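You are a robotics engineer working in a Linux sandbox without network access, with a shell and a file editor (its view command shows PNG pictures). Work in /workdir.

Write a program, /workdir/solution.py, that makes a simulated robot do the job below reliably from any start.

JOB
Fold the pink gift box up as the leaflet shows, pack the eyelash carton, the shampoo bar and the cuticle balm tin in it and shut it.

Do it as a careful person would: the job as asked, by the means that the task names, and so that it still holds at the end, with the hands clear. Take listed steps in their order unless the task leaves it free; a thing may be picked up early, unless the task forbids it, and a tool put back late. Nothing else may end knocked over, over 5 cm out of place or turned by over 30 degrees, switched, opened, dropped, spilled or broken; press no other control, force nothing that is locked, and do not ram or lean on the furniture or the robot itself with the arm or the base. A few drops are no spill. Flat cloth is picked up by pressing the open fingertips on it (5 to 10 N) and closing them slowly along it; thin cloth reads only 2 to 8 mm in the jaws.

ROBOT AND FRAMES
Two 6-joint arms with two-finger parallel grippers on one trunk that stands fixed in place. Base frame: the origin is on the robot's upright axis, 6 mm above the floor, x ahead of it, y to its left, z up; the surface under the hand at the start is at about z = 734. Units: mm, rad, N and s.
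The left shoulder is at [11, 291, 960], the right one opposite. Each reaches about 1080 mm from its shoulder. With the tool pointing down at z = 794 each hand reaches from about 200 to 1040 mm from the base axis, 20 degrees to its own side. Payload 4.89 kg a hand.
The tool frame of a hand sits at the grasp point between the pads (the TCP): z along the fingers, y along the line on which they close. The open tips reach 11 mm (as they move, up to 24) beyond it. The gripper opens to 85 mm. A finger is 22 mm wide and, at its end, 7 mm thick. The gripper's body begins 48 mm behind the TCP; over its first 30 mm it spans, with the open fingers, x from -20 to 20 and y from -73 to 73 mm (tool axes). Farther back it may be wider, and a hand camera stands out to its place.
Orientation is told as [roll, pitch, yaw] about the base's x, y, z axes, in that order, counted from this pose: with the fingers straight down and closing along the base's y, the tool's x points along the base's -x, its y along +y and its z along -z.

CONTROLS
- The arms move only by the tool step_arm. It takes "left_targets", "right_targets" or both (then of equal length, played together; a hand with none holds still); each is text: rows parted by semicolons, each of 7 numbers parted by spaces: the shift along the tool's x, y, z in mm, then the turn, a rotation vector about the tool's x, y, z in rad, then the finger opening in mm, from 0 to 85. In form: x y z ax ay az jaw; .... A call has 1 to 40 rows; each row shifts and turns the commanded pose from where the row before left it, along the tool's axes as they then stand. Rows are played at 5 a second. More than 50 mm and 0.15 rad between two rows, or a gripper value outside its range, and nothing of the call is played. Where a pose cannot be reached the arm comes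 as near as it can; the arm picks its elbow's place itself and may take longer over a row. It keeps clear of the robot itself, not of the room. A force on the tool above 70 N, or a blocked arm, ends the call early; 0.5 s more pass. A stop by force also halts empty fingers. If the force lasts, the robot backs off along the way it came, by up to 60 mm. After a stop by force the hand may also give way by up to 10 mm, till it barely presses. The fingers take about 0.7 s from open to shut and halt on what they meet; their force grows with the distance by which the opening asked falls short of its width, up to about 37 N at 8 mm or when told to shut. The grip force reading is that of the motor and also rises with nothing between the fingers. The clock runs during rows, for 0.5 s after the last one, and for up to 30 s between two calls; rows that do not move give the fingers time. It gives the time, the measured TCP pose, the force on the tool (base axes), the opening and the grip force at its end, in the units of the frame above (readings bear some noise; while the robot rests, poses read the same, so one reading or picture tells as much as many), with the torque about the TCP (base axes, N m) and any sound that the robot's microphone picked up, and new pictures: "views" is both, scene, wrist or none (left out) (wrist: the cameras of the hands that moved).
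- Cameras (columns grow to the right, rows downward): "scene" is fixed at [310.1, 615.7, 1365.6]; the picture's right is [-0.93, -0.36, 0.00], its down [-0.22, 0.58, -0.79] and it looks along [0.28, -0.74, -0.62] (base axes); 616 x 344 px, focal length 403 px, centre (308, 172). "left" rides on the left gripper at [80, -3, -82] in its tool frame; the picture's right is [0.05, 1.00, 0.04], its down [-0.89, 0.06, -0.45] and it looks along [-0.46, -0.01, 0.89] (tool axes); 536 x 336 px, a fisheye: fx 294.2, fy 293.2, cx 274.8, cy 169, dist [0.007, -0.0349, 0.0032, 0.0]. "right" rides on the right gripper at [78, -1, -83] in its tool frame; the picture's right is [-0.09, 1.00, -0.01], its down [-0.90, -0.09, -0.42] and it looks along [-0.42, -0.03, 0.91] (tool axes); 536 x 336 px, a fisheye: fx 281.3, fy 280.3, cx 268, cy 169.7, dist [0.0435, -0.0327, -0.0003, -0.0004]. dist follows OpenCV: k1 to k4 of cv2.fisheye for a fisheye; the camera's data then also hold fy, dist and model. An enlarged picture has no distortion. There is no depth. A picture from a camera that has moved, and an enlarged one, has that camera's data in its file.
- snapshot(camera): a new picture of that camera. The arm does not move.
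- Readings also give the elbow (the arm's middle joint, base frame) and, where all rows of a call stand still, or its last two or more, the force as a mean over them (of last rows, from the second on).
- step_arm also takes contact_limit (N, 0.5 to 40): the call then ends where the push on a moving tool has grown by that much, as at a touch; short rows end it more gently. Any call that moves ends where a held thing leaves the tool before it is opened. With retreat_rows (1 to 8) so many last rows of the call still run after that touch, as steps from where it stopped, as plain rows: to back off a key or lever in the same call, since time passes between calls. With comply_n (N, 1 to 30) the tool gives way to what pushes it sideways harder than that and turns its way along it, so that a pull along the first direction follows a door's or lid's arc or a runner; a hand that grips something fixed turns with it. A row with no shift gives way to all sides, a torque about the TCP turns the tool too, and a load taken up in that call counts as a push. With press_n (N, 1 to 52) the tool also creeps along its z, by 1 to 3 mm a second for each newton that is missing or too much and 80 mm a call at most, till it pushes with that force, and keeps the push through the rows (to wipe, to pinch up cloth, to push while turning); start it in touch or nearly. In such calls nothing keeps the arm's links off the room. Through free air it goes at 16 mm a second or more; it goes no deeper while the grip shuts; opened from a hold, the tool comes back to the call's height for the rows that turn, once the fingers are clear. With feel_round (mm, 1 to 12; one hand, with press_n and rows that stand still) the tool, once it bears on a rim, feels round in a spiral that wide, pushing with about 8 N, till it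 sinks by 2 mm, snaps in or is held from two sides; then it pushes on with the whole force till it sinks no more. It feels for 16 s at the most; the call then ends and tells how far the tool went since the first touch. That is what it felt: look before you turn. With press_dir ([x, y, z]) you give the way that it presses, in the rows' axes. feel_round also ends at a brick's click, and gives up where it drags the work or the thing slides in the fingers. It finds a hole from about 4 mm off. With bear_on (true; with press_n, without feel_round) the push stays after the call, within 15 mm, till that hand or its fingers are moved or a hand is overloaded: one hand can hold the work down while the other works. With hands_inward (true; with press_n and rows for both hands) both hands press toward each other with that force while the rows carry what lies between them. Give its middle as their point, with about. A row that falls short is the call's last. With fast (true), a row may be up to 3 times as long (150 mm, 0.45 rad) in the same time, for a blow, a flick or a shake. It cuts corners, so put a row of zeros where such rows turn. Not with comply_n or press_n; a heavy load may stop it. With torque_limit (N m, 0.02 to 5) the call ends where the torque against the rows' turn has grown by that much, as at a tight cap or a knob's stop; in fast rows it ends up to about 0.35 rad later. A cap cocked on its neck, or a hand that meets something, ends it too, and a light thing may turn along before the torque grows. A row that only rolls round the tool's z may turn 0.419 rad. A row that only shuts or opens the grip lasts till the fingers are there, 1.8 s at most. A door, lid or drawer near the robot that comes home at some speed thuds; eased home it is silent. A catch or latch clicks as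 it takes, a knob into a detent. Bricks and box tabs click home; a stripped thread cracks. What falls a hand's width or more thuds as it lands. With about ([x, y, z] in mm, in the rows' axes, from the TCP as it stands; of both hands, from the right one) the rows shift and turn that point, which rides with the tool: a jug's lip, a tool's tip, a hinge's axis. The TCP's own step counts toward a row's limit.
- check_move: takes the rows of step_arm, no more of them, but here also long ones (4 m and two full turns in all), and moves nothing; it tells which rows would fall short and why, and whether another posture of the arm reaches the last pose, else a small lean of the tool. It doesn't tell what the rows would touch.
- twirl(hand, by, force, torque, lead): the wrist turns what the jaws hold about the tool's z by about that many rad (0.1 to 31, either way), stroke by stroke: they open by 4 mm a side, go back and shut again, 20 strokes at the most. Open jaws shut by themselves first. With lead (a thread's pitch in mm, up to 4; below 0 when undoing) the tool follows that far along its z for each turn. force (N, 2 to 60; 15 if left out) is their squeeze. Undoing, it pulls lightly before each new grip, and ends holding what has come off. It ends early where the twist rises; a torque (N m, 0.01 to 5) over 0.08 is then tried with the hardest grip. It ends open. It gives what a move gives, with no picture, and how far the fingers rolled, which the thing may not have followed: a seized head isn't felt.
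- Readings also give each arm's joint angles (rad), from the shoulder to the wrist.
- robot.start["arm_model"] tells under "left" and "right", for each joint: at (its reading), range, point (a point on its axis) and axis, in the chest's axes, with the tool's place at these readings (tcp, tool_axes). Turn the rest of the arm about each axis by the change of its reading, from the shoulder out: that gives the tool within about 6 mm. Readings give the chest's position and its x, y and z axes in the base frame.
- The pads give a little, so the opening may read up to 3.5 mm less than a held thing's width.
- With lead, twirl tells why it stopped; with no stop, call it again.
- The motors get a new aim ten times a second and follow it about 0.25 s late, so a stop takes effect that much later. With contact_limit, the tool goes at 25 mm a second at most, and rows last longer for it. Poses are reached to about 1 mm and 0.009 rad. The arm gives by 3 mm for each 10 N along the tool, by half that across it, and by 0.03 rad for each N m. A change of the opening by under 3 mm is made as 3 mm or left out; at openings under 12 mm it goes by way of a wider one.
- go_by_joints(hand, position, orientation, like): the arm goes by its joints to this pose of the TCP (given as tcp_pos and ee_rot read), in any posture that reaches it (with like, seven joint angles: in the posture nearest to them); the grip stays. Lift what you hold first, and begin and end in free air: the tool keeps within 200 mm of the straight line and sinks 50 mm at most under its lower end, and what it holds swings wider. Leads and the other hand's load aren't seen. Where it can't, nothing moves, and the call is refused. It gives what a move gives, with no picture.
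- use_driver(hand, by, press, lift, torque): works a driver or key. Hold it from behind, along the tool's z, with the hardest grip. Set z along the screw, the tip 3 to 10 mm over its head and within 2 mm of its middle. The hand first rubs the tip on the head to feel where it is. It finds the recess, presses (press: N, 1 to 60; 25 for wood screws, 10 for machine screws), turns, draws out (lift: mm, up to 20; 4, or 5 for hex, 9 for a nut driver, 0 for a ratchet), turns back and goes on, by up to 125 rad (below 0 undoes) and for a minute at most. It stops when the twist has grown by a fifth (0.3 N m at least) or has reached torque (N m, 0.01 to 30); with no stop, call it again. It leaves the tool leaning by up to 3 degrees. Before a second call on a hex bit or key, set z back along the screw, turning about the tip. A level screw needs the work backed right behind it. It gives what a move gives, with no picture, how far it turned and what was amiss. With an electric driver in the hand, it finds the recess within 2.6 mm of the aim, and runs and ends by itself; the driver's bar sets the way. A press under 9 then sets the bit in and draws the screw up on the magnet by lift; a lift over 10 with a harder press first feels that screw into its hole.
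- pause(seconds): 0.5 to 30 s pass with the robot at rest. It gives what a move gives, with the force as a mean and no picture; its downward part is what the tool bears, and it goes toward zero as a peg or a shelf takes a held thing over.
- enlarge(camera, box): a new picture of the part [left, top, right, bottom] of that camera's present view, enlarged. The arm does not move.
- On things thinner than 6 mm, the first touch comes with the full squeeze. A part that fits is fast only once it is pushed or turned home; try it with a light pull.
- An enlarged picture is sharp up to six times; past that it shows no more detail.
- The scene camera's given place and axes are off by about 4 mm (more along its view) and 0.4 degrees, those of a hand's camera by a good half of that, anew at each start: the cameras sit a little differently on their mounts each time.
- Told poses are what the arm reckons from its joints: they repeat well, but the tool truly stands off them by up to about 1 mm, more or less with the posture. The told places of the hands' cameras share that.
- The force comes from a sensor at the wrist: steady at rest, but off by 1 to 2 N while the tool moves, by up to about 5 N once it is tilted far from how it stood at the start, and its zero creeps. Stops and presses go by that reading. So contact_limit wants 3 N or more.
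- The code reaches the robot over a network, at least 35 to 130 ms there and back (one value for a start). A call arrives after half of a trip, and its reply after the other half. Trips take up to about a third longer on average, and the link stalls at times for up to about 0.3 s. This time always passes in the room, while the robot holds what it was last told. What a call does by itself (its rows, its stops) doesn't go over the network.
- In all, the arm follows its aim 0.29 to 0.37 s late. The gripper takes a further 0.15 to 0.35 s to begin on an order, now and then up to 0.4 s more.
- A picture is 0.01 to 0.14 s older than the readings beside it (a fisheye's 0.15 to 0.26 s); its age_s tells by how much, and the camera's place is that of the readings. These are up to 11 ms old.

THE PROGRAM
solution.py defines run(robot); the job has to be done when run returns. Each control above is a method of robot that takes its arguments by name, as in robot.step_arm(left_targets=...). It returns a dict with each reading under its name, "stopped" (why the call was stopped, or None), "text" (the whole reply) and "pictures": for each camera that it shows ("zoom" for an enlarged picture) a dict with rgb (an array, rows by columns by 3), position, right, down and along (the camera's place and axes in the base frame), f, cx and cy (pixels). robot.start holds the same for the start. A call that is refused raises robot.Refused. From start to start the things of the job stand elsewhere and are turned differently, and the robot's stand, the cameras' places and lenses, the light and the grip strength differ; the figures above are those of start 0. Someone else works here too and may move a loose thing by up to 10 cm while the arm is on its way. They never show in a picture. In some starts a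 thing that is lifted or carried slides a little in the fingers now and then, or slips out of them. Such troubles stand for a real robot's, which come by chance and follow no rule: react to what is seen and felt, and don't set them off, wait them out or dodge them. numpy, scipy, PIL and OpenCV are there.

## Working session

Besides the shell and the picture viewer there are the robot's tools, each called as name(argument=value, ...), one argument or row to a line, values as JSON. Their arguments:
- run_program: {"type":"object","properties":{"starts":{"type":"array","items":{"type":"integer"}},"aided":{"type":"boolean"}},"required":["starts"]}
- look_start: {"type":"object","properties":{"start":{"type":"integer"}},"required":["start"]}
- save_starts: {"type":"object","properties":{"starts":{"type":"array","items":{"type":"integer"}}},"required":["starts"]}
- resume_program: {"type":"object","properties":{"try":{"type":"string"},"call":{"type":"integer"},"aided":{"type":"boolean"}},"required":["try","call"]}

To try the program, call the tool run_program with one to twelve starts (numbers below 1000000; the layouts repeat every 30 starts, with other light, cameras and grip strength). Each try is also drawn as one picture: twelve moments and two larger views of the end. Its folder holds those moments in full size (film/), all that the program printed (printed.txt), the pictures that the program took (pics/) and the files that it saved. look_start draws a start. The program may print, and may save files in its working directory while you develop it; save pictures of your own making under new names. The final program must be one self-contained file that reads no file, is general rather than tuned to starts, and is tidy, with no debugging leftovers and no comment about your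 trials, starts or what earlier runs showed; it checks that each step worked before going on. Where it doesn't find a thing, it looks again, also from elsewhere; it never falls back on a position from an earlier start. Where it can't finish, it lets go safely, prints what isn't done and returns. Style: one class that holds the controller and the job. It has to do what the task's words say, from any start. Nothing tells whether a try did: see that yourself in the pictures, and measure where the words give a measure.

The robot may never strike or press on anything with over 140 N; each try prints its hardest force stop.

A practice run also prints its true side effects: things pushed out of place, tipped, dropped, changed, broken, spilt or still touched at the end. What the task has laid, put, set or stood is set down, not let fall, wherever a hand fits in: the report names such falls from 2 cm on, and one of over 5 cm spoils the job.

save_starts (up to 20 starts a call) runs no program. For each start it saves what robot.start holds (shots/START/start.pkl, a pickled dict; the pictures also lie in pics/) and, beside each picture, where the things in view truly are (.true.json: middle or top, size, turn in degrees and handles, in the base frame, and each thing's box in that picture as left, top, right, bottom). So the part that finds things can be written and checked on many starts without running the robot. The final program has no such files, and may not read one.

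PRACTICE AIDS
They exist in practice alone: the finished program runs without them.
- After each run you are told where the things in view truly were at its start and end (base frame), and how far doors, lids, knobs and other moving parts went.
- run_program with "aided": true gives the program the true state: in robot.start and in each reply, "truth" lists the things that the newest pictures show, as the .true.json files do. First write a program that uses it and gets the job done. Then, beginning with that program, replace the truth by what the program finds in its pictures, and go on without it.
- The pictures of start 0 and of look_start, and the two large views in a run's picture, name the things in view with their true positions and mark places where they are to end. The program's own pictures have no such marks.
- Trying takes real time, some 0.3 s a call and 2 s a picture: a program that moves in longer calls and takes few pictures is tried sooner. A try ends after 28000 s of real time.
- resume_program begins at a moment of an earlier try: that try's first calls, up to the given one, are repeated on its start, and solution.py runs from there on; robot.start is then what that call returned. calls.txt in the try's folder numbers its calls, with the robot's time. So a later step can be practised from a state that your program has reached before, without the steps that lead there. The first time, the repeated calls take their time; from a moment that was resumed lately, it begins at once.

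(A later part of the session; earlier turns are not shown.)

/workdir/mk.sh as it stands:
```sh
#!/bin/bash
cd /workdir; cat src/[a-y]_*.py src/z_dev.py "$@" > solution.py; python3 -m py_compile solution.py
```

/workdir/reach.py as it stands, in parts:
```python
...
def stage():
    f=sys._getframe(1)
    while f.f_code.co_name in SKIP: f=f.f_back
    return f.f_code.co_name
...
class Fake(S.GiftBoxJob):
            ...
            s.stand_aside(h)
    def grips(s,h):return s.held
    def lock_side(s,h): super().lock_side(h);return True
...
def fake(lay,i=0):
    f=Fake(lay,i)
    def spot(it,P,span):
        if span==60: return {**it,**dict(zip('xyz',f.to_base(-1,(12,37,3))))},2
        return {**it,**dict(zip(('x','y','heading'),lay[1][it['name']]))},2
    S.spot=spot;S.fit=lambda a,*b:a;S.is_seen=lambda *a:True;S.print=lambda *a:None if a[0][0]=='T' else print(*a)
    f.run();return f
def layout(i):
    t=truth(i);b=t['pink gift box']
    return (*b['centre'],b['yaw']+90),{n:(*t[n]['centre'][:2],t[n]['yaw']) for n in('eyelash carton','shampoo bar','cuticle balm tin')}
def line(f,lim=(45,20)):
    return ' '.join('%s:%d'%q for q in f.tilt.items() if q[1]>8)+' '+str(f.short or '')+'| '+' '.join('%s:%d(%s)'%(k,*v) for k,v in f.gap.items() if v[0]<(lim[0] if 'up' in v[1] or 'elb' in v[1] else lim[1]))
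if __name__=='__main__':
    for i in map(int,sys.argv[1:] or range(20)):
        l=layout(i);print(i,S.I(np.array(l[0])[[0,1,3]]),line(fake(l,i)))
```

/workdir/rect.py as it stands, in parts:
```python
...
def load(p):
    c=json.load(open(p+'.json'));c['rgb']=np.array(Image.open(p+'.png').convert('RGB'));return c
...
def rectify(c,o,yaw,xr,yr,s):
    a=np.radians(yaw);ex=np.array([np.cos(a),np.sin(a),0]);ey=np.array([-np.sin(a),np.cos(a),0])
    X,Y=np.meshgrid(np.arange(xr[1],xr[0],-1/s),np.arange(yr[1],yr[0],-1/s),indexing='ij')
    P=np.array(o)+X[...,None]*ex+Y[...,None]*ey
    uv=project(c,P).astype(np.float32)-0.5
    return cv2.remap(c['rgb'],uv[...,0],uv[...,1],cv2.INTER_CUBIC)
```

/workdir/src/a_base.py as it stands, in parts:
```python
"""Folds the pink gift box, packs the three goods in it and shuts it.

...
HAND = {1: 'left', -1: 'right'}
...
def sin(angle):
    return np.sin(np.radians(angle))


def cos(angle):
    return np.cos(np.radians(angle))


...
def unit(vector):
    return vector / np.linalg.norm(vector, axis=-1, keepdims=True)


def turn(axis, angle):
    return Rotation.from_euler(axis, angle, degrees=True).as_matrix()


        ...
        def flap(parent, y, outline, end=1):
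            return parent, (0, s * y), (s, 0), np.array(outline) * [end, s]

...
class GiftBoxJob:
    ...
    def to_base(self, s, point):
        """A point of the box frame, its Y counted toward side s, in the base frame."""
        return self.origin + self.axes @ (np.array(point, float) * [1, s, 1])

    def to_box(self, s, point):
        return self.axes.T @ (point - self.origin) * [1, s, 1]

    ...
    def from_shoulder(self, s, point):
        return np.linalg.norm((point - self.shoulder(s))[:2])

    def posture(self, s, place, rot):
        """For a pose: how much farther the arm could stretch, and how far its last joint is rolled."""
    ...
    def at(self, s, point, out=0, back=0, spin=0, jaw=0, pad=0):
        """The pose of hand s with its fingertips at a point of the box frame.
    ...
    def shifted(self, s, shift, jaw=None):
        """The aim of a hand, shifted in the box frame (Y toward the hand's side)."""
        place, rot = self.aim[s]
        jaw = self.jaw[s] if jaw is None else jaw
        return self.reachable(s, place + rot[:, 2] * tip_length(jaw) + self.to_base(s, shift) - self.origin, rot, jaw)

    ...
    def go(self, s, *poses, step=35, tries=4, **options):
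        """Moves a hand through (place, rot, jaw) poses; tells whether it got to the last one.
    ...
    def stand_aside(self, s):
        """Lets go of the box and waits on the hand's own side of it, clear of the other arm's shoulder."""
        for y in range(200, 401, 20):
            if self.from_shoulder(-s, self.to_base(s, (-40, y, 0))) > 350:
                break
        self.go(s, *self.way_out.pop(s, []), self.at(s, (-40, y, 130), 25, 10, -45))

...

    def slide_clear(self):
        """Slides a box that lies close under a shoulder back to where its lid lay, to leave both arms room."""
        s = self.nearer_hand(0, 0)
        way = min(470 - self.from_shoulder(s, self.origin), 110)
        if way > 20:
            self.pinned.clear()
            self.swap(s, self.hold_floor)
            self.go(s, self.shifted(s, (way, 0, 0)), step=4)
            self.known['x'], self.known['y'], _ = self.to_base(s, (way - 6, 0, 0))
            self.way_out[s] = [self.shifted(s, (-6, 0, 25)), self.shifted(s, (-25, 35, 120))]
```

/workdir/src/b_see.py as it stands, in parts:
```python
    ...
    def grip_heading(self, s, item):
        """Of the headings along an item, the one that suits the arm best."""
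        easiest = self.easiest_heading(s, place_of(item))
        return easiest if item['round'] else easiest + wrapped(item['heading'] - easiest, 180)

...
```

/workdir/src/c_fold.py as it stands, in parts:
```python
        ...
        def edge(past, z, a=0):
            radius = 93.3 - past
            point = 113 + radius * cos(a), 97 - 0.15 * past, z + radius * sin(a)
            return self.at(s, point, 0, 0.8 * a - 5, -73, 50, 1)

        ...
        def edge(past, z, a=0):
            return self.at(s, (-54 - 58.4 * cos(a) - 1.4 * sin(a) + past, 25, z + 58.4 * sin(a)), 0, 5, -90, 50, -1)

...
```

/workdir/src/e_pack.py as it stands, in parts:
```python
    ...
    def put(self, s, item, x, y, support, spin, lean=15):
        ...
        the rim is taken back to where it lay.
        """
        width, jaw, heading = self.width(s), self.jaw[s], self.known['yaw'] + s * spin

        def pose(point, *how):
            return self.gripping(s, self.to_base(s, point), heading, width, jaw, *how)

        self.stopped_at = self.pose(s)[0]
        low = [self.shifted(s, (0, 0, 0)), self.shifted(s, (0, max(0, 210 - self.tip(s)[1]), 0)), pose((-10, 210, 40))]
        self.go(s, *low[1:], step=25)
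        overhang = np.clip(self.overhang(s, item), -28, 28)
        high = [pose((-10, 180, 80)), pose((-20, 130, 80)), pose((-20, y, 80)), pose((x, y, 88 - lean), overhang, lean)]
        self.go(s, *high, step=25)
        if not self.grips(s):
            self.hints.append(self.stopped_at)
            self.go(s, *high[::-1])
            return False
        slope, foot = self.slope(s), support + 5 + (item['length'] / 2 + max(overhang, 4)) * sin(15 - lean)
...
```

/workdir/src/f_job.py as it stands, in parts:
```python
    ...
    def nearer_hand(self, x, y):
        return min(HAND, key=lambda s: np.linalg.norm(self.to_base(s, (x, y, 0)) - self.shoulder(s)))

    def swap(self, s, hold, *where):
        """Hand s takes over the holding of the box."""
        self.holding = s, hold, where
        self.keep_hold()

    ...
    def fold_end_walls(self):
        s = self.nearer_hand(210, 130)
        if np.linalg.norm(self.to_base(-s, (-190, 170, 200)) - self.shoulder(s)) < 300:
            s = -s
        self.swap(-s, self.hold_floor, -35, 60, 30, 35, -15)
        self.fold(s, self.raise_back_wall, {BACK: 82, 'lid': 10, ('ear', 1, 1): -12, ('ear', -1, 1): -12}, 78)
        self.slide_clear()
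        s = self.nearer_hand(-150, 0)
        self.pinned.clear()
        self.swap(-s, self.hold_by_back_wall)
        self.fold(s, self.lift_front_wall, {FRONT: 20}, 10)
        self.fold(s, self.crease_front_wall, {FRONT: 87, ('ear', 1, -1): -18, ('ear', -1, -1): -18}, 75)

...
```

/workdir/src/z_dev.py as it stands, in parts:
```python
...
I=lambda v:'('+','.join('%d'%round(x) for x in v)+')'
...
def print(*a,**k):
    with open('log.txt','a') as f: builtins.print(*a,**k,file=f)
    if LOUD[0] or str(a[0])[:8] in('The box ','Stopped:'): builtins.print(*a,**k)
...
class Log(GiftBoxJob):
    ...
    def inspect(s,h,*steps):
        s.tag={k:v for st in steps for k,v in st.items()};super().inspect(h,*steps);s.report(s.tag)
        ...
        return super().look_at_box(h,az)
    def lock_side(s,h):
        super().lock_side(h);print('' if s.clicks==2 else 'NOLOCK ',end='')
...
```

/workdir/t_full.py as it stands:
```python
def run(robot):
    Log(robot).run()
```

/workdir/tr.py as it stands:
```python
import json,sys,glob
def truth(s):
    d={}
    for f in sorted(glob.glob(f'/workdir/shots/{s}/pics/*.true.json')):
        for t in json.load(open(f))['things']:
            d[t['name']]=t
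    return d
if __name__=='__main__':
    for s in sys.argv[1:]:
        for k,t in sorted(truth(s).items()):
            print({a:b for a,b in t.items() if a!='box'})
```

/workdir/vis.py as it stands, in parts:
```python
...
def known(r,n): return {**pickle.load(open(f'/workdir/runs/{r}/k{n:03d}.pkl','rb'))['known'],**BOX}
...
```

View /workdir/runs/066_start20/film.png

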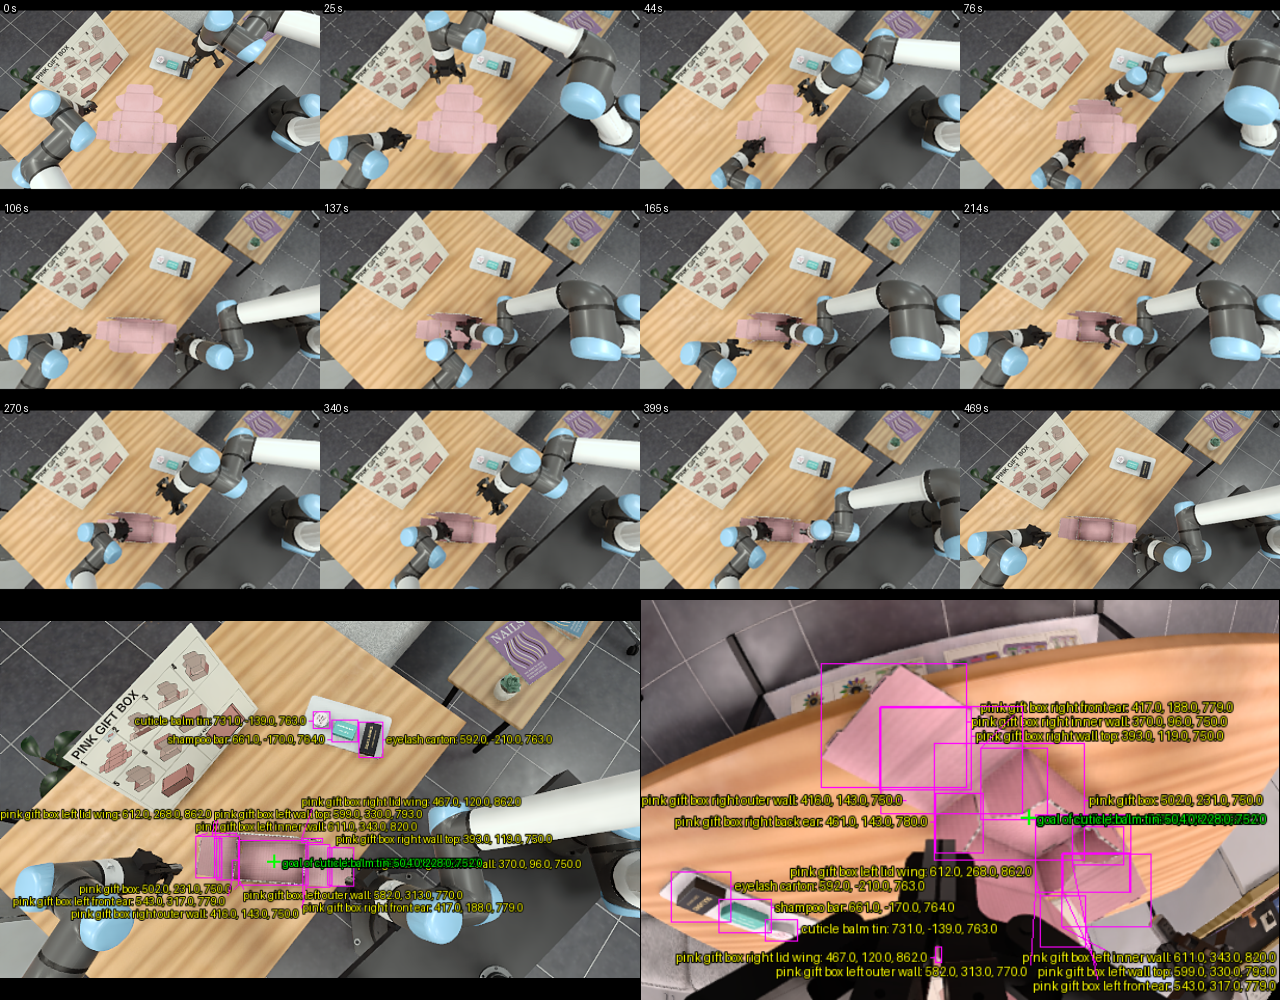

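save_starts(
  starts=[20,21,22,23,24,25,26,27,28,29],
)

```text
shots/20: start.pkl, pics/000_scene.true.json, pics/000_right.true.json, pics/000_left.true.json
shots/21: start.pkl, pics/000_scene.true.json, pics/000_right.true.json, pics/000_left.true.json
shots/22: start.pkl, pics/000_scene.true.json, pics/000_right.true.json, pics/000_left.true.json
shots/23: start.pkl, pics/000_scene.true.json, pics/000_right.true.json, pics/000_left.true.json
shots/24: start.pkl, pics/000_scene.true.json, pics/000_right.true.json, pics/000_left.true.json
shots/25: start.pkl, pics/000_scene.true.json, pics/000_right.true.json, pics/000_left.true.json
shots/26: start.pkl, pics/000_scene.true.json, pics/000_right.true.json, pics/000_left.true.json
shots/27: start.pkl, pics/000_scene.true.json, pics/000_right.true.json, pics/000_left.true.json
shots/28: start.pkl, pics/000_scene.true.json, pics/000_right.true.json, pics/000_left.true.json
shots/29: start.pkl, pics/000_scene.true.json, pics/000_right.true.json, pics/000_left.true.json
```

```bash
cd /workdir && sed -n 165,222p runs/066_start20/calls.txt | tr '\n' ';' | sed 's/ s step_arm//g'; echo; sed -n 138,215p runs/065_start20/calls.txt | tr '\n' ';' | sed 's/ s step_arm//g'; cat rect.py; cat mont.py; cat e16.py
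```

```text
165 340.1 s enlarge;166 345.3;167 347.5;168 349.0;169 351.4;170 353.8;171 355.3;172 356.5;173 357.6;174 359.7;175 360.5;176 363.2;177 369.8;178 371.1;179 373.0;180 378.6;181 381.2;182 383.9;183 384.9 s pause;184 385.0 s enlarge;185 387.1;186 388.1 s pause;187 388.2 s enlarge;188 392.9;189 393.9;190 396.1;191 396.9;192 399.4;193 406.1;194 407.3;195 409.2;196 414.9;197 417.4;198 420.1;199 421.2 s pause;200 421.2 s enlarge;201 423.3;202 424.4 s pause;203 424.5 s enlarge;204 428.9;205 430.0;206 432.2;207 433.0;208 435.9;209 436.7;210 443.4;211 444.9;212 446.7;213 452.4;214 454.9;215 457.6;216 458.6 s pause;217 458.7 s enlarge;218 460.8;219 462.0 s pause;220 462.0 s enlarge;221 465.5;222 469.0;
138 293.6;139 294.6 s pause;140 294.7 s enlarge;141 297.5;142 298.5;143 300.6;144 301.5;145 303.3;146 310.0;147 311.4;148 313.4;149 319.1;150 322.3;151 324.4;152 325.5 s pause;153 325.5 s enlarge;154 327.6;155 328.6 s pause;156 328.7 s enlarge;157 331.0;158 333.8;159 336.3;160 337.7;161 338.6;162 341.1;163 342.1 s pause;164 342.3 s enlarge;165 344.4;166 345.5 s pause;167 345.5 s enlarge;168 350.7;169 352.9;170 354.4;171 356.8;172 359.1;173 360.5;174 361.8;175 362.9;176 364.8;177 365.9;178 368.3;179 375.0;180 376.9;181 378.8;182 384.5;183 387.0;184 389.7;185 390.8 s pause;186 390.8 s enlarge;187 392.9;188 393.9 s pause;189 394.0 s enlarge;190 399.2;191 403.3;192 407.1;193 410.7 s pause;194 414.0;195 415.2;196 417.9;197 419.0 s pause;198 419.0 s enlarge;199 421.1;200 422.2 s pause;201 422.2 s enlarge;202 427.4;203 432.0;204 435.5;205 436.9;206 438.8;207 440.1;208 440.9;209 442.6;210 443.7;211 445.6;212 447.2;213 449.3;214 450.7;215 452.5;import numpy as np, cv2, json
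from PIL import Image
def load(p):
    c=json.load(open(p+'.json'));c['rgb']=np.array(Image.open(p+'.png').convert('RGB'));return c
def project(c,P):
    d=P-np.array(c['position']);x=d@np.array(c['right']);y=d@np.array(c['down']);z=d@np.array(c['along'])
    if c.get('model')=='fisheye':
        r=np.hypot(x,y)+1e-9;th=np.arctan2(r,z);k=c['dist'];t2=th*th
        td=th*(1+t2*(k[0]+t2*(k[1]+t2*(k[2]+t2*k[3]))))
        return np.stack([c['cx']+c['f']*td*x/r,c['cy']+c['fy']*td*y/r],-1)
    return np.stack([c['cx']+c['f']*x/z,c['cy']+c.get('fy',c['f'])*y/z],-1)
def rectify(c,o,yaw,xr,yr,s):
    a=np.radians(yaw);ex=np.array([np.cos(a),np.sin(a),0]);ey=np.array([-np.sin(a),np.cos(a),0])
    X,Y=np.meshgrid(np.arange(xr[1],xr[0],-1/s),np.arange(yr[1],yr[0],-1/s),indexing='ij')
    P=np.array(o)+X[...,None]*ex+Y[...,None]*ey
    uv=project(c,P).astype(np.float32)-0.5
    return cv2.remap(c['rgb'],uv[...,0],uv[...,1],cv2.INTER_CUBIC)
import sys
from PIL import Image
def mont(files,out,cols=2,scale=1):
    ims=[Image.open(f).convert('RGB') for f in files]
    w=max(i.width for i in ims);h=max(i.height for i in ims)
    rows=(len(ims)+cols-1)//cols
    W=Image.new('RGB',(w*cols,h*rows))
    for k,i in enumerate(ims): W.paste(i,(w*(k%cols),h*(k//cols)))
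    if scale!=1: W=W.resize((int(W.width*scale),int(W.height*scale)),Image.LANCZOS)
    W.save(out)
if __name__=='__main__':
    mont(sys.argv[3:],'/workdir/pics/m.png',int(sys.argv[1]),float(sys.argv[2]))
from reach import *
L=[layout(i) for i in range(20)];A=np.array([l[0] for l in L]);be=S.bearing(A[:,0],A[:,1])
if len(sys.argv)<2: print('r',np.sort(np.hypot(A[:,0],A[:,1])).round());print('bearing',np.sort(be).round());print('yaw-b',(A[:,3]-be)[np.argsort(be)].round())
rng=np.random.default_rng(1);n=0
while n<50:
    r,b=rng.uniform(550,790),rng.uniform(-18,48);yaw=b+rng.uniform(-70,35)
    if not -62<yaw<45 or r*S.sin(b)>460: continue
    n+=1;c=np.array([r*S.cos(b),r*S.sin(b)]);g={k:(680,c[1]-d,30) for k,d in zip(L[0][1],(300,380,460))}
    o=line(fake(((*c,740,yaw),g)),(45,8))
    o=__import__('re').sub(r"'\w+': \(6[0-4]\d, -?\d+\),? ?|\w+:(\d|1[0-5]) ",'',o).replace('{}','')
    if len(o)>5: print(S.I((*c,yaw)),o[:230])
```

```bash
cd /workdir
cat > e20.py <<'E'
import numpy as np,cv2,glob
from rect import *
from tr import truth
tiles=[]
for i in range(30):
    t=truth(i);b=t['pink gift box'];z=b['centre'][2]-1.4
    c=load(f'shots/{i}/pics/000_scene')
    s=0.25
    im=rectify(c,(0,b['centre'][1],z),0,(150,1200),(-650,550),s).copy()
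    for x in (300,400): cv2.line(im,(0,int((1200-x)*s)),(12,int((1200-x)*s)),(0,255,0),1)
    cv2.putText(im,str(i),(4,16),0,0.6,(255,255,0),2)
    tiles.append(im)
    l=t.get('gift box leaflet');g=t.get('gift goods board')
    a=np.radians(b['yaw']+90);R=np.array([[np.cos(a),np.sin(a)],[-np.sin(a),np.cos(a)]])
    rel=lambda q:q and (*(R@(np.array(q['centre'][:2])-b['centre'][:2])).round().astype(int).tolist(),int((q['yaw']-b['yaw']+90)%180-90))
    print(i,[round(v) for v in b['centre'][:2]],round(b['yaw']+90),'leaflet',rel(l),l and round(l['centre'][0]),'board',rel(g))
print(l and l['size'],g and g['size'],set(k for i in range(30) for k in truth(i) if 'pink' not in k))
cv2.imwrite('pics/m.png',np.vstack([np.hstack(tiles[k:k+6]) for k in range(0,30,6)])[...,::-1])
E
python3 e20.py; python3 tr.py 20 | grep leaflet
```

```text
0 [588, 2] 22 leaflet None None board (-203, -283, 54)
1 [703, 63] 6 leaflet None None board (-90, -351, 84)
2 [699, 273] -37 leaflet None None board None
3 [561, 103] -29 leaflet None None board (267, -255, -73)
4 [673, 232] 31 leaflet None None board (-105, -446, 49)
5 [569, 214] -29 leaflet None None board (296, -384, -44)
6 [668, 103] -19 leaflet None None board (105, -314, 5)
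7 [696, -41] 22 leaflet None None board (-194, -312, 50)
8 [690, -198] -18 leaflet None None board (121, -318, 75)
9 [566, -2] 18 leaflet None None board None
10 [668, 1] 6 leaflet None None board (-61, -310, -1)
11 [550, 345] -6 leaflet None None board (111, -469, -36)
12 [670, -140] -60 leaflet None None board (231, -235, 9)
13 [414, 444] -21 leaflet None None board (391, -309, -63)
14 [594, 345] 39 leaflet None None board (-149, -341, -67)
15 [564, 13] 33 leaflet None None board (-186, -254, 82)
16 [627, 118] 2 leaflet None None board None
17 [568, -23] 24 leaflet None None board None
18 [744, 232] -16 leaflet None None board (64, -458, -3)
19 [706, 294] -16 leaflet None None board (115, -364, 2)
20 [496, 231] -43 leaflet (334, 276, 56) 928 board (411, -184, 75)
21 [588, 122] 51 leaflet None None board None
22 [625, 71] 7 leaflet None None board None
23 [653, 197] 9 leaflet None None board (91, -417, 51)
24 [587, 320] 3 leaflet None None board None
25 [505, 137] 40 leaflet None None board (-259, -429, -13)
26 [500, 320] -20 leaflet None None board (269, -244, 62)
27 [588, 344] -17 leaflet None None board (158, -350, 2)
28 [721, 281] 3 leaflet None None board (70, -404, 44)
29 [668, -26] -1 leaflet None None board None
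None None {'cuticle balm tin', 'eyelash carton', 'gift goods board', 'shampoo bar', 'gift box leaflet'}
{'name': 'gift box leaflet', 'centre': [928.0, 205.0, 881.0], 'size': [420.0, 193.0, 265.0], 'yaw': -77.0, 'tilt': 0, 'foot_top_z': [749.0, 1014.0]}
```

View /workdir/pics/m.png

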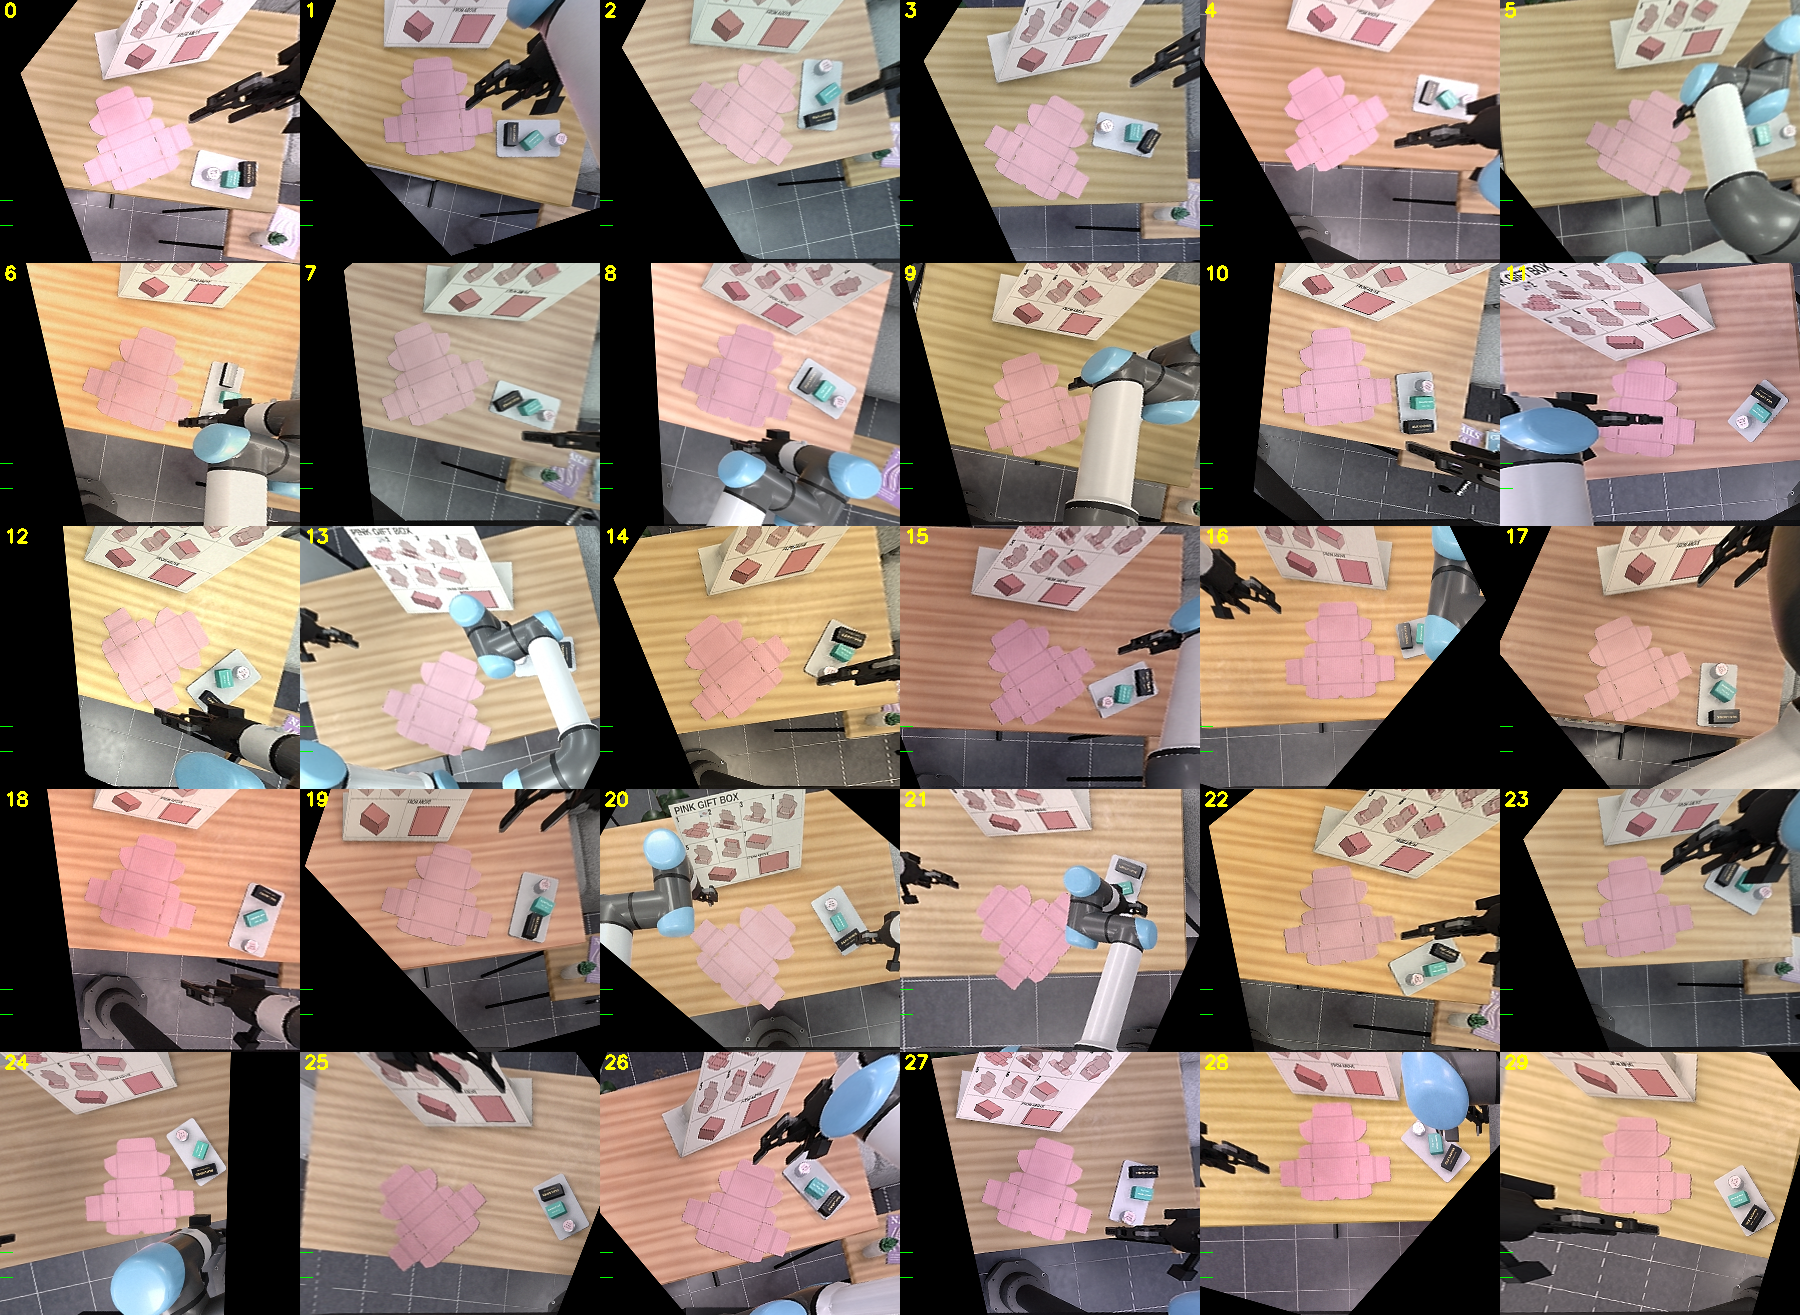

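```bash
cd /workdir && python3 reach.py $(seq 20 29) | cut -c1-330; cat > e21.py <<'E'
from reach import *
import reach
old=Fake.play
def play(s,h,rows,**k):
    st=stage()+S.HAND[h][0].upper()
    if not hasattr(s,'near'): s.near={};s.poses=[]
    for p,R,j in rows:
        d=s.from_shoulder(h,p-242*R[:,2]);sp=s.posture(h,p,R)[0]
        s.near[st]=min(s.near.get(st,(999,0)),(round(d),round(sp)));s.poses.append((st,h,p,R,j,d,sp))
    return old(s,h,rows,**k)
Fake.play=play
if __name__=='__main__':
  for i in range(30):
    l=layout(i);f=fake(l,i)
    print(i,S.I(np.array(l[0])[[0,1,3]]),sorted(f.near.items(),key=lambda q:q[1])[:4])
E
python3 e21.py | tr -d "'"
```

```text
20 (496,231,-43)  | fold_wingR:0(w3/w2)
21 (588,122,51)  {'stand_asideL': (624, -17), 'fold_earL': (609, -55), 'look_at_boxL': (611, -46), 'nudge_wallsL': (622, -65), 'lift_side_edgeL': (600, -60), 'raise_sideL': (614, -49), 'crease_sideL': (649, -59), 'lock_sideL': (623, -62), 'hold_rimL': (614, -10)}| 
22 (625,71,7)  | 
23 (653,197,9)  | 
24 (587,320,3)  | 
25 (505,137,40)  {'stand_asideL': (634, 27), 'look_at_boxL': (634, -10), 'crease_front_wallL': (610, -59), 'fold_earL': (638, -42), 'hold_floorL': (667, 17), 'nudge_wallsL': (649, -51), 'lift_side_edgeL': (610, -34), 'raise_sideL': (621, -52), 'crease_sideL': (645, -42), 'lock_sideL': (622, -53), 'hold_rimL': (627, 37), 'fold_wi
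26 (500,320,-20)  {'lift_front_wallL': (602, 127)}| fold_wingR:12(w3/w2)
27 (588,344,-17)  | 
28 (721,281,3) putR:12 | 
29 (668,-26,-1)  | 
0 (588,2,22) [(find_itemR, (299, 553)), (likely_placesR, (308, 354)), (fold_earL, (360, 578)), (pickR, (367, 564))]
1 (703,63,6) [(likely_placesR, (315, 352)), (find_itemR, (441, 437)), (look_at_boxL, (470, 387)), (pickR, (510, 416))]
2 (699,273,-37) [(likely_placesR, (390, 306)), (find_blankL, (501, 351)), (look_at_boxL, (543, 304)), (shut_lidL, (545, 379))]
3 (561,103,-29) [(likely_placesR, (323, 335)), (look_at_boxL, (373, 448)), (find_itemR, (389, 510)), (fold_earR, (392, 535))]
4 (673,232,31) [(look_at_boxL, (367, 525)), (likely_placesR, (370, 325)), (fold_earL, (370, 571)), (stand_asideL, (381, 532))]
5 (569,214,-29) [(likely_placesR, (362, 318)), (look_at_boxL, (371, 442)), (find_blankL, (404, 444)), (shut_lidL, (426, 498))]
6 (668,103,-19) [(likely_placesR, (323, 340)), (find_itemR, (430, 441)), (look_at_boxL, (447, 398)), (fold_earR, (488, 440))]
7 (696,-41,22) [(likely_placesR, (308, 345)), (find_itemR, (425, 445)), (pickR, (466, 459)), (putR, (466, 463))]
8 (690,-198,-18) [(likely_placesR, (340, 331)), (look_at_boxR, (402, 451)), (find_blankR, (426, 392)), (fold_earR, (443, 493))]
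9 (566,-2,18) [(likely_placesR, (308, 339)), (find_itemR, (314, 530)), (fold_earL, (354, 586)), (stand_asideL, (362, 544))]
10 (668,1,6) [(likely_placesR, (308, 347)), (find_itemR, (366, 496)), (look_at_boxR, (472, 380)), (look_at_boxL, (472, 403))]
11 (550,345,-6) [(look_at_boxL, (285, 496)), (find_blankL, (354, 482)), (fold_wingL, (368, 549)), (lift_front_wallL, (370, 503))]
12 (670,-140,-60) [(likely_placesR, (307, 437)), (find_itemR, (315, 532)), (fold_earR, (344, 579)), (crease_sideR, (347, 581))]
13 (414,444,-21) [(find_blankL, (224, 575)), (shut_lidL, (337, 594)), (look_at_boxL, (342, 452)), (stand_asideL, (345, 581))]
14 (594,345,39) [(look_at_boxL, (267, 590)), (fold_earL, (282, 664)), (stand_asideL, (294, 606)), (hold_rimL, (300, 604))]
15 (564,13,33) [(likely_placesR, (309, 350)), (fold_earL, (316, 619)), (crease_sideL, (325, 607)), (stand_asideL, (326, 585))]
16 (627,118,2) [(likely_placesR, (327, 341)), (look_at_boxL, (375, 462)), (crease_front_wallL, (448, 474)), (fold_wingL, (450, 455))]
17 (568,-23,24) [(find_itemR, (253, 571)), (likely_placesR, (308, 340)), (fold_earL, (350, 586)), (stand_asideL, (360, 547))]
18 (744,232,-16) [(likely_placesR, (370, 320)), (find_itemR, (431, 442)), (look_at_boxL, (498, 355)), (pickR, (500, 425))]
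19 (706,294,-16) [(likely_placesR, (401, 309)), (look_at_boxL, (464, 386)), (find_blankL, (509, 361)), (shut_lidL, (535, 389))]
20 (496,231,-43) [(find_blankL, (333, 498)), (shut_lidL, (361, 565)), (look_at_boxL, (363, 431)), (likely_placesR, (369, 312))]
21 (588,122,51) [(fold_earL, (277, 656)), (crease_sideL, (279, 657)), (stand_asideL, (288, 625)), (hold_rimL, (300, 614))]
22 (625,71,7) [(likely_placesR, (316, 336)), (find_itemR, (317, 529)), (pickR, (372, 553)), (putR, (372, 559))]
23 (653,197,9) [(likely_placesR, (355, 324)), (look_at_boxL, (366, 466)), (crease_front_wallL, (441, 481)), (fold_wingL, (442, 461))]
24 (587,320,3) [(look_at_boxL, (289, 519)), (fold_wingL, (388, 520)), (crease_front_wallL, (388, 526)), (lift_front_wallL, (389, 496))]
25 (505,137,40) [(fold_earL, (195, 768)), (stand_asideL, (205, 695)), (crease_sideL, (205, 749)), (hold_rimL, (218, 689))]
26 (500,320,-20) [(look_at_boxL, (287, 484)), (find_blankL, (312, 515)), (shut_lidL, (329, 600)), (lift_front_wallL, (335, 575))]
27 (588,344,-17) [(look_at_boxL, (365, 451)), (find_blankL, (389, 462)), (shut_lidL, (411, 516)), (lift_front_wallL, (419, 498))]
28 (721,281,3) [(likely_placesR, (394, 301)), (look_at_boxL, (423, 417)), (fold_wingL, (518, 387)), (crease_front_wallL, (518, 398))]
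29 (668,-26,-1) [(likely_placesR, (308, 355)), (find_itemR, (339, 524)), (find_blankR, (373, 418)), (pickR, (418, 511))]
```

```bash
cd /workdir && python3 - <<'E'
import re
p='src/a_base.py';t=open(p).read()
a=t.index('    def slide_clear(self):')
print(t[a:][-200:])
t=t[:a]+'''    def slide(self, way):
        """Slides the box straight away from the robot."""
        s = self.nearer_hand(0, 0)
        self.pinned.clear()
        self.swap(s, self.hold_floor)
        self.go(s, self.shifted(s, self.to_box(s, self.origin + [way + 6, 0, 0])), step=4)
        self.known['x'] += way
        self.way_out[s] = [self.shifted(s, (-6, 0, 25)), self.shifted(s, (-25, 35, 120))]
        self.inspect(-s)

    def table_reaches_past_flap(self, s):
        """Feels whether a finger has table to bear on beyond the end of the hand's own side flap."""
        def pose(z):
            return self.at(s, (-20, 245, z), spin=-45)

        self.stand_aside(s)
        self.go(s, pose(60), pose(35))
        self.go(s, pose(-8), step=3, contact_limit=4)
        height = self.tip(s)[2]
        self.go(s, pose(60))
        return height > -4

    def make_room(self):
        """Slides the box till neither wrist is cramped by its shoulder and the flaps are clear of the table's edge."""
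        way = max(least - self.from_shoulder(s, self.to_base(s, point))
                  for s in HAND for point, least in (((0, 0, 0), 470), ((-40, 345, 0), 295)))
        if way > 20:
            self.slide(min(way, 110))
        for _ in range(2):
            if abs(self.known['yaw']) < 15 or self.table_reaches_past_flap(1 if self.known['yaw'] > 0 else -1):
                return
            self.slide(35)
'''
open(p,'w').write(t)
p='src/f_job.py';t=open(p).read();t=t.replace('self.slide_clear()','self.make_room()');open(p,'w').write(t)
p='src/z_dev.py';t=open(p).read()
t=t.replace("    def lock_side(s,h):","""    def slide(s,way):
        print('SLIDE %.0f'%way,end=' ');o=s.origin;y=s.known['yaw'];super().slide(way);print('moved',I(s.origin-o),'%.1f'%(s.known['yaw']-y))
    def tip(s,h,pad=0):
        import sys
        r=super().tip(h,pad)
        if sys._getframe(1).f_code.co_name in('table_reaches_past_flap','feel_table'): print('%s%.1f'%(sys._getframe(1).f_code.co_name[:4],r[2]),end=' ')
        return r
    def lock_side(s,h):""",1);open(p,'w').write(t)
p='reach.py';t=open(p).read()
t=t.replace("    def grips(s,h)","    def table_reaches_past_flap(s,h):\n        super().table_reaches_past_flap(h);s.probes=getattr(s,'probes',0)+1;return s.probes>1 or abs(s.known['yaw'])<42\n    def grips(s,h)",1).replace('range(20))','range(30))');open(p,'w').write(t)
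E
./mk.sh t_full.py; awk 'length>120' src/[a-y]_*.py; python3 reach.py | cut -c1-260; python3 e21.py | tr -d "'" | grep -E '^(12|13|14|20|21|25|26) '
```

```text
 (way, 0, 0)), step=4)
            self.known['x'], self.known['y'], _ = self.to_base(s, (way - 6, 0, 0))
            self.way_out[s] = [self.shifted(s, (-6, 0, 25)), self.shifted(s, (-25, 35, 120))]

0 (588,2,22)  | 
1 (703,63,6)  | 
2 (699,273,-37) fold_wingR:12 | 
3 (561,103,-29)  | 
4 (673,232,31)  | 
5 (569,214,-29)  | 
6 (668,103,-19)  | 
7 (696,-41,22)  | 
8 (690,-198,-18)  | 
9 (566,-2,18)  | 
10 (668,1,6)  | 
11 (550,345,-6)  | 
12 (670,-140,-60) fold_earL:23 round_earL:28 lift_side_edgeL:9 raise_sideL:16 crease_sideL:8 fold_wingL:18 | 
13 (414,444,-21) fold_wingR:19 putR:17 | lift_back_wallR:38(kn/up) fold_wingR:25(w3/up) putR:31(w2/up) seen_in_boxR:39(w2/up)
14 (594,345,39)  {'stand_asideL': (605, 51), 'look_at_boxL': (601, 31), 'crease_front_wallL': (606, -20), 'fold_earL': (634, 4), 'nudge_wallsL': (609, -9), 'crease_sideL': (625, 4), 'lock_sideL': (624, 0), 'hold_rimL': (604, 56)}| 
15 (564,13,33)  {'fold_earL': (612, -46), 'crease_sideL': (600, -48)}| 
16 (627,118,2)  | 
17 (568,-23,24)  | 
18 (744,232,-16)  | 
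19 (706,294,-16) fold_wingR:8 putR:11 | 
20 (496,231,-43)  | fold_wingR:1(w3/w2)
21 (588,122,51) round_earR:8 {'stand_asideL': (624, -17)}| 
22 (625,71,7)  | 
23 (653,197,9)  | 
24 (587,320,3)  | 
25 (505,137,40)  {'stand_asideL': (618, 6), 'look_at_boxL': (634, -10), 'hold_floorL': (667, 17), 'fold_earL': (602, -29), 'nudge_wallsL': (622, -40), 'crease_sideL': (633, -37), 'lock_sideL': (612, -41), 'hold_rimL': (608, 12), 'putR': (168, 178)}| 
26 (500,320,-20)  {'lift_front_wallL': (602, 127)}| fold_wingR:12(w3/w2)
27 (588,344,-17)  | 
28 (721,281,3) putR:12 | 
29 (668,-26,-1)  | 
12 (670,-140,-60) [(find_itemR, (315, 532)), (likely_placesR, (317, 384)), (stand_asideR, (358, 543)), (look_at_boxR, (373, 523))]
13 (414,444,-21) [(find_blankL, (224, 575)), (stand_asideL, (345, 581)), (hold_floorL, (345, 581)), (shut_lidL, (355, 575))]
14 (594,345,39) [(look_at_boxL, (267, 590)), (fold_earL, (282, 664)), (stand_asideL, (294, 606)), (hold_rimL, (300, 604))]
20 (496,231,-43) [(find_blankL, (333, 498)), (likely_placesR, (369, 312)), (shut_lidL, (394, 531)), (look_at_boxL, (398, 409))]
21 (588,122,51) [(stand_asideL, (288, 625)), (look_at_boxL, (306, 592)), (hold_floorL, (308, 606)), (likely_placesR, (328, 345))]
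25 (505,137,40) [(stand_asideL, (205, 695)), (look_at_boxL, (222, 667)), (hold_floorL, (227, 683)), (fold_earL, (285, 658))]
26 (500,320,-20) [(look_at_boxL, (287, 484)), (find_blankL, (312, 515)), (shut_lidL, (329, 600)), (lift_front_wallL, (335, 575))]
```

```bash
cd /workdir && python3 - <<'E'
p='src/a_base.py';t=open(p).read()
t=t.replace('''"""Slides the box straight away from the robot."""''','''"""Slides the box away from the robot, toward a point far ahead between the arms."""''')
t=t.replace('''        self.go(s, self.shifted(s, self.to_box(s, self.origin + [way + 6, 0, 0])), step=4)
        self.known['x'] += way
''','''        ahead = unit([1200, 0, self.known['z']] - self.origin)
        self.go(s, self.shifted(s, self.to_box(s, self.origin + (way + 6) * ahead)), step=4)
        self.known['x'], self.known['y'], _ = self.origin + way * ahead
''')
open(p,'w').write(t)
E
./mk.sh t_full.py; python3 reach.py 12 13 20 21 25| cut -c1-260; cat > e22.py <<'E'
from e21 import *
for i in (21,25,14):
    f=fake(layout(i),i)
    print(i,[(S.I(f.to_box(h,p+R[:,2]*20)),round(f.posture(h,p,R)[1])) for st,h,p,R,j,d,sp in f.poses if st=='putR' and abs(f.posture(h,p,R)[1])>165][::2])
E
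python3 e22.py | tr -d "'"
```

```text
12 (670,-140,-60) fold_earL:22 round_earL:26 raise_sideL:15 fold_wingL:17 | 
13 (414,444,-21) fold_wingR:8 | lift_back_wallR:38(kn/up) putR:41(w2/up)
20 (496,231,-43)  | fold_wingR:3(w3/w2)
21 (588,122,51)  {'stand_asideL': (624, -17)}| 
25 (505,137,40)  {'stand_asideL': (613, 2), 'look_at_boxL': (634, -10), 'hold_floorL': (667, 17), 'fold_earL': (601, -46), 'nudge_wallsL': (615, -44), 'crease_sideL': (628, -40), 'lock_sideL': (606, -44), 'hold_rimL': (603, 8), 'putR': (173, 177)}| 
21 []
25 [((-127,278,42), 170), ((-101,263,42), -174)]
14 []
```

```bash
cd /workdir && python3 - <<'E'
p='src/e_pack.py';t=open(p).read()
old=t[t.index("        low = [self.shifted(s, (0, 0, 0))"):t.index("        self.go(s, *low[1:], step=25)")]
t=t.replace(old,'''        aside, beside = self.shifted(s, (0, max(0, 210 - self.tip(s)[1]), 0)), pose((-10, 210, 40))
        half_turn = turn('z', (heading - self.grip_heading(s, item)) / 2)
        low = [self.shifted(s, (0, 0, 0)), aside, ((aside[0] + beside[0]) / 2, half_turn @ aside[1], jaw), beside]
''');open(p,'w').write(t)
E
./mk.sh t_full.py; python3 e22.py | tr -d "'"; cat > e23.py <<'E'
from e21 import *
import re
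rng=np.random.default_rng(2)
for n in range(120):
    l=layout(n%30);c=np.array(l[0][:2])+rng.uniform(-30,30,2);yaw=np.clip(l[0][3]+rng.uniform(-25,25),-62,58)
    g={k:(v[0]+rng.uniform(-40,40),v[1]+rng.uniform(-40,40),rng.uniform(0,180)) for k,v in l[1].items()}
    f=fake(((*c,740,yaw),g))
    bad={k:v for k,v in f.short.items() if v[0]<2 or abs(v[1])>174}
    near={k:v for k,v in f.near.items() if v[0]<255 and not re.match('stand_as|look_at|find_|hold_floor|table_',k)}
    gaps={k:(int(v[0]),v[1]) for k,v in f.gap.items() if v[0]<(20 if 'up' in v[1] or 'elb' in v[1] else -3)}
    tilt={k:int(v) for k,v in f.tilt.items() if v>27}
    if bad or near or gaps or tilt: print(n%30,S.I((*c,yaw)),*(str(x)[:110] for x in(bad,near,gaps,tilt) if x))
E
python3 e23.py | tr -d "'"
```

```text
21 []
25 []
14 []
20 (506,257,-50) {fold_wingR: (-6, w3/w2)}
12 (700,-162,-62) {fold_earL: (0, 23)} {fold_earL: 33, round_earL: 34}
20 (497,208,-61) {fold_wingR: (-9, w3/w2)}
```

```bash
cd /workdir && ./mk.sh t_full.py && grep -n "half_turn\|def slide\|def make_room\|def table_reaches" solution.py && rm -rf bak/src_067 && cp -r src bak/src_067; awk 'length>120' src/[a-y]_*.py
```

```text
512:    def slide(self, way):
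523:    def table_reaches_past_flap(self, s):
535:    def make_room(self):
1019:        half_turn = turn('z', (heading - self.grip_heading(s, item)) / 2)
1020:        low = [self.shifted(s, (0, 0, 0)), aside, ((aside[0] + beside[0]) / 2, half_turn @ aside[1], jaw), beside]
1275:    def slide(s,way):
```

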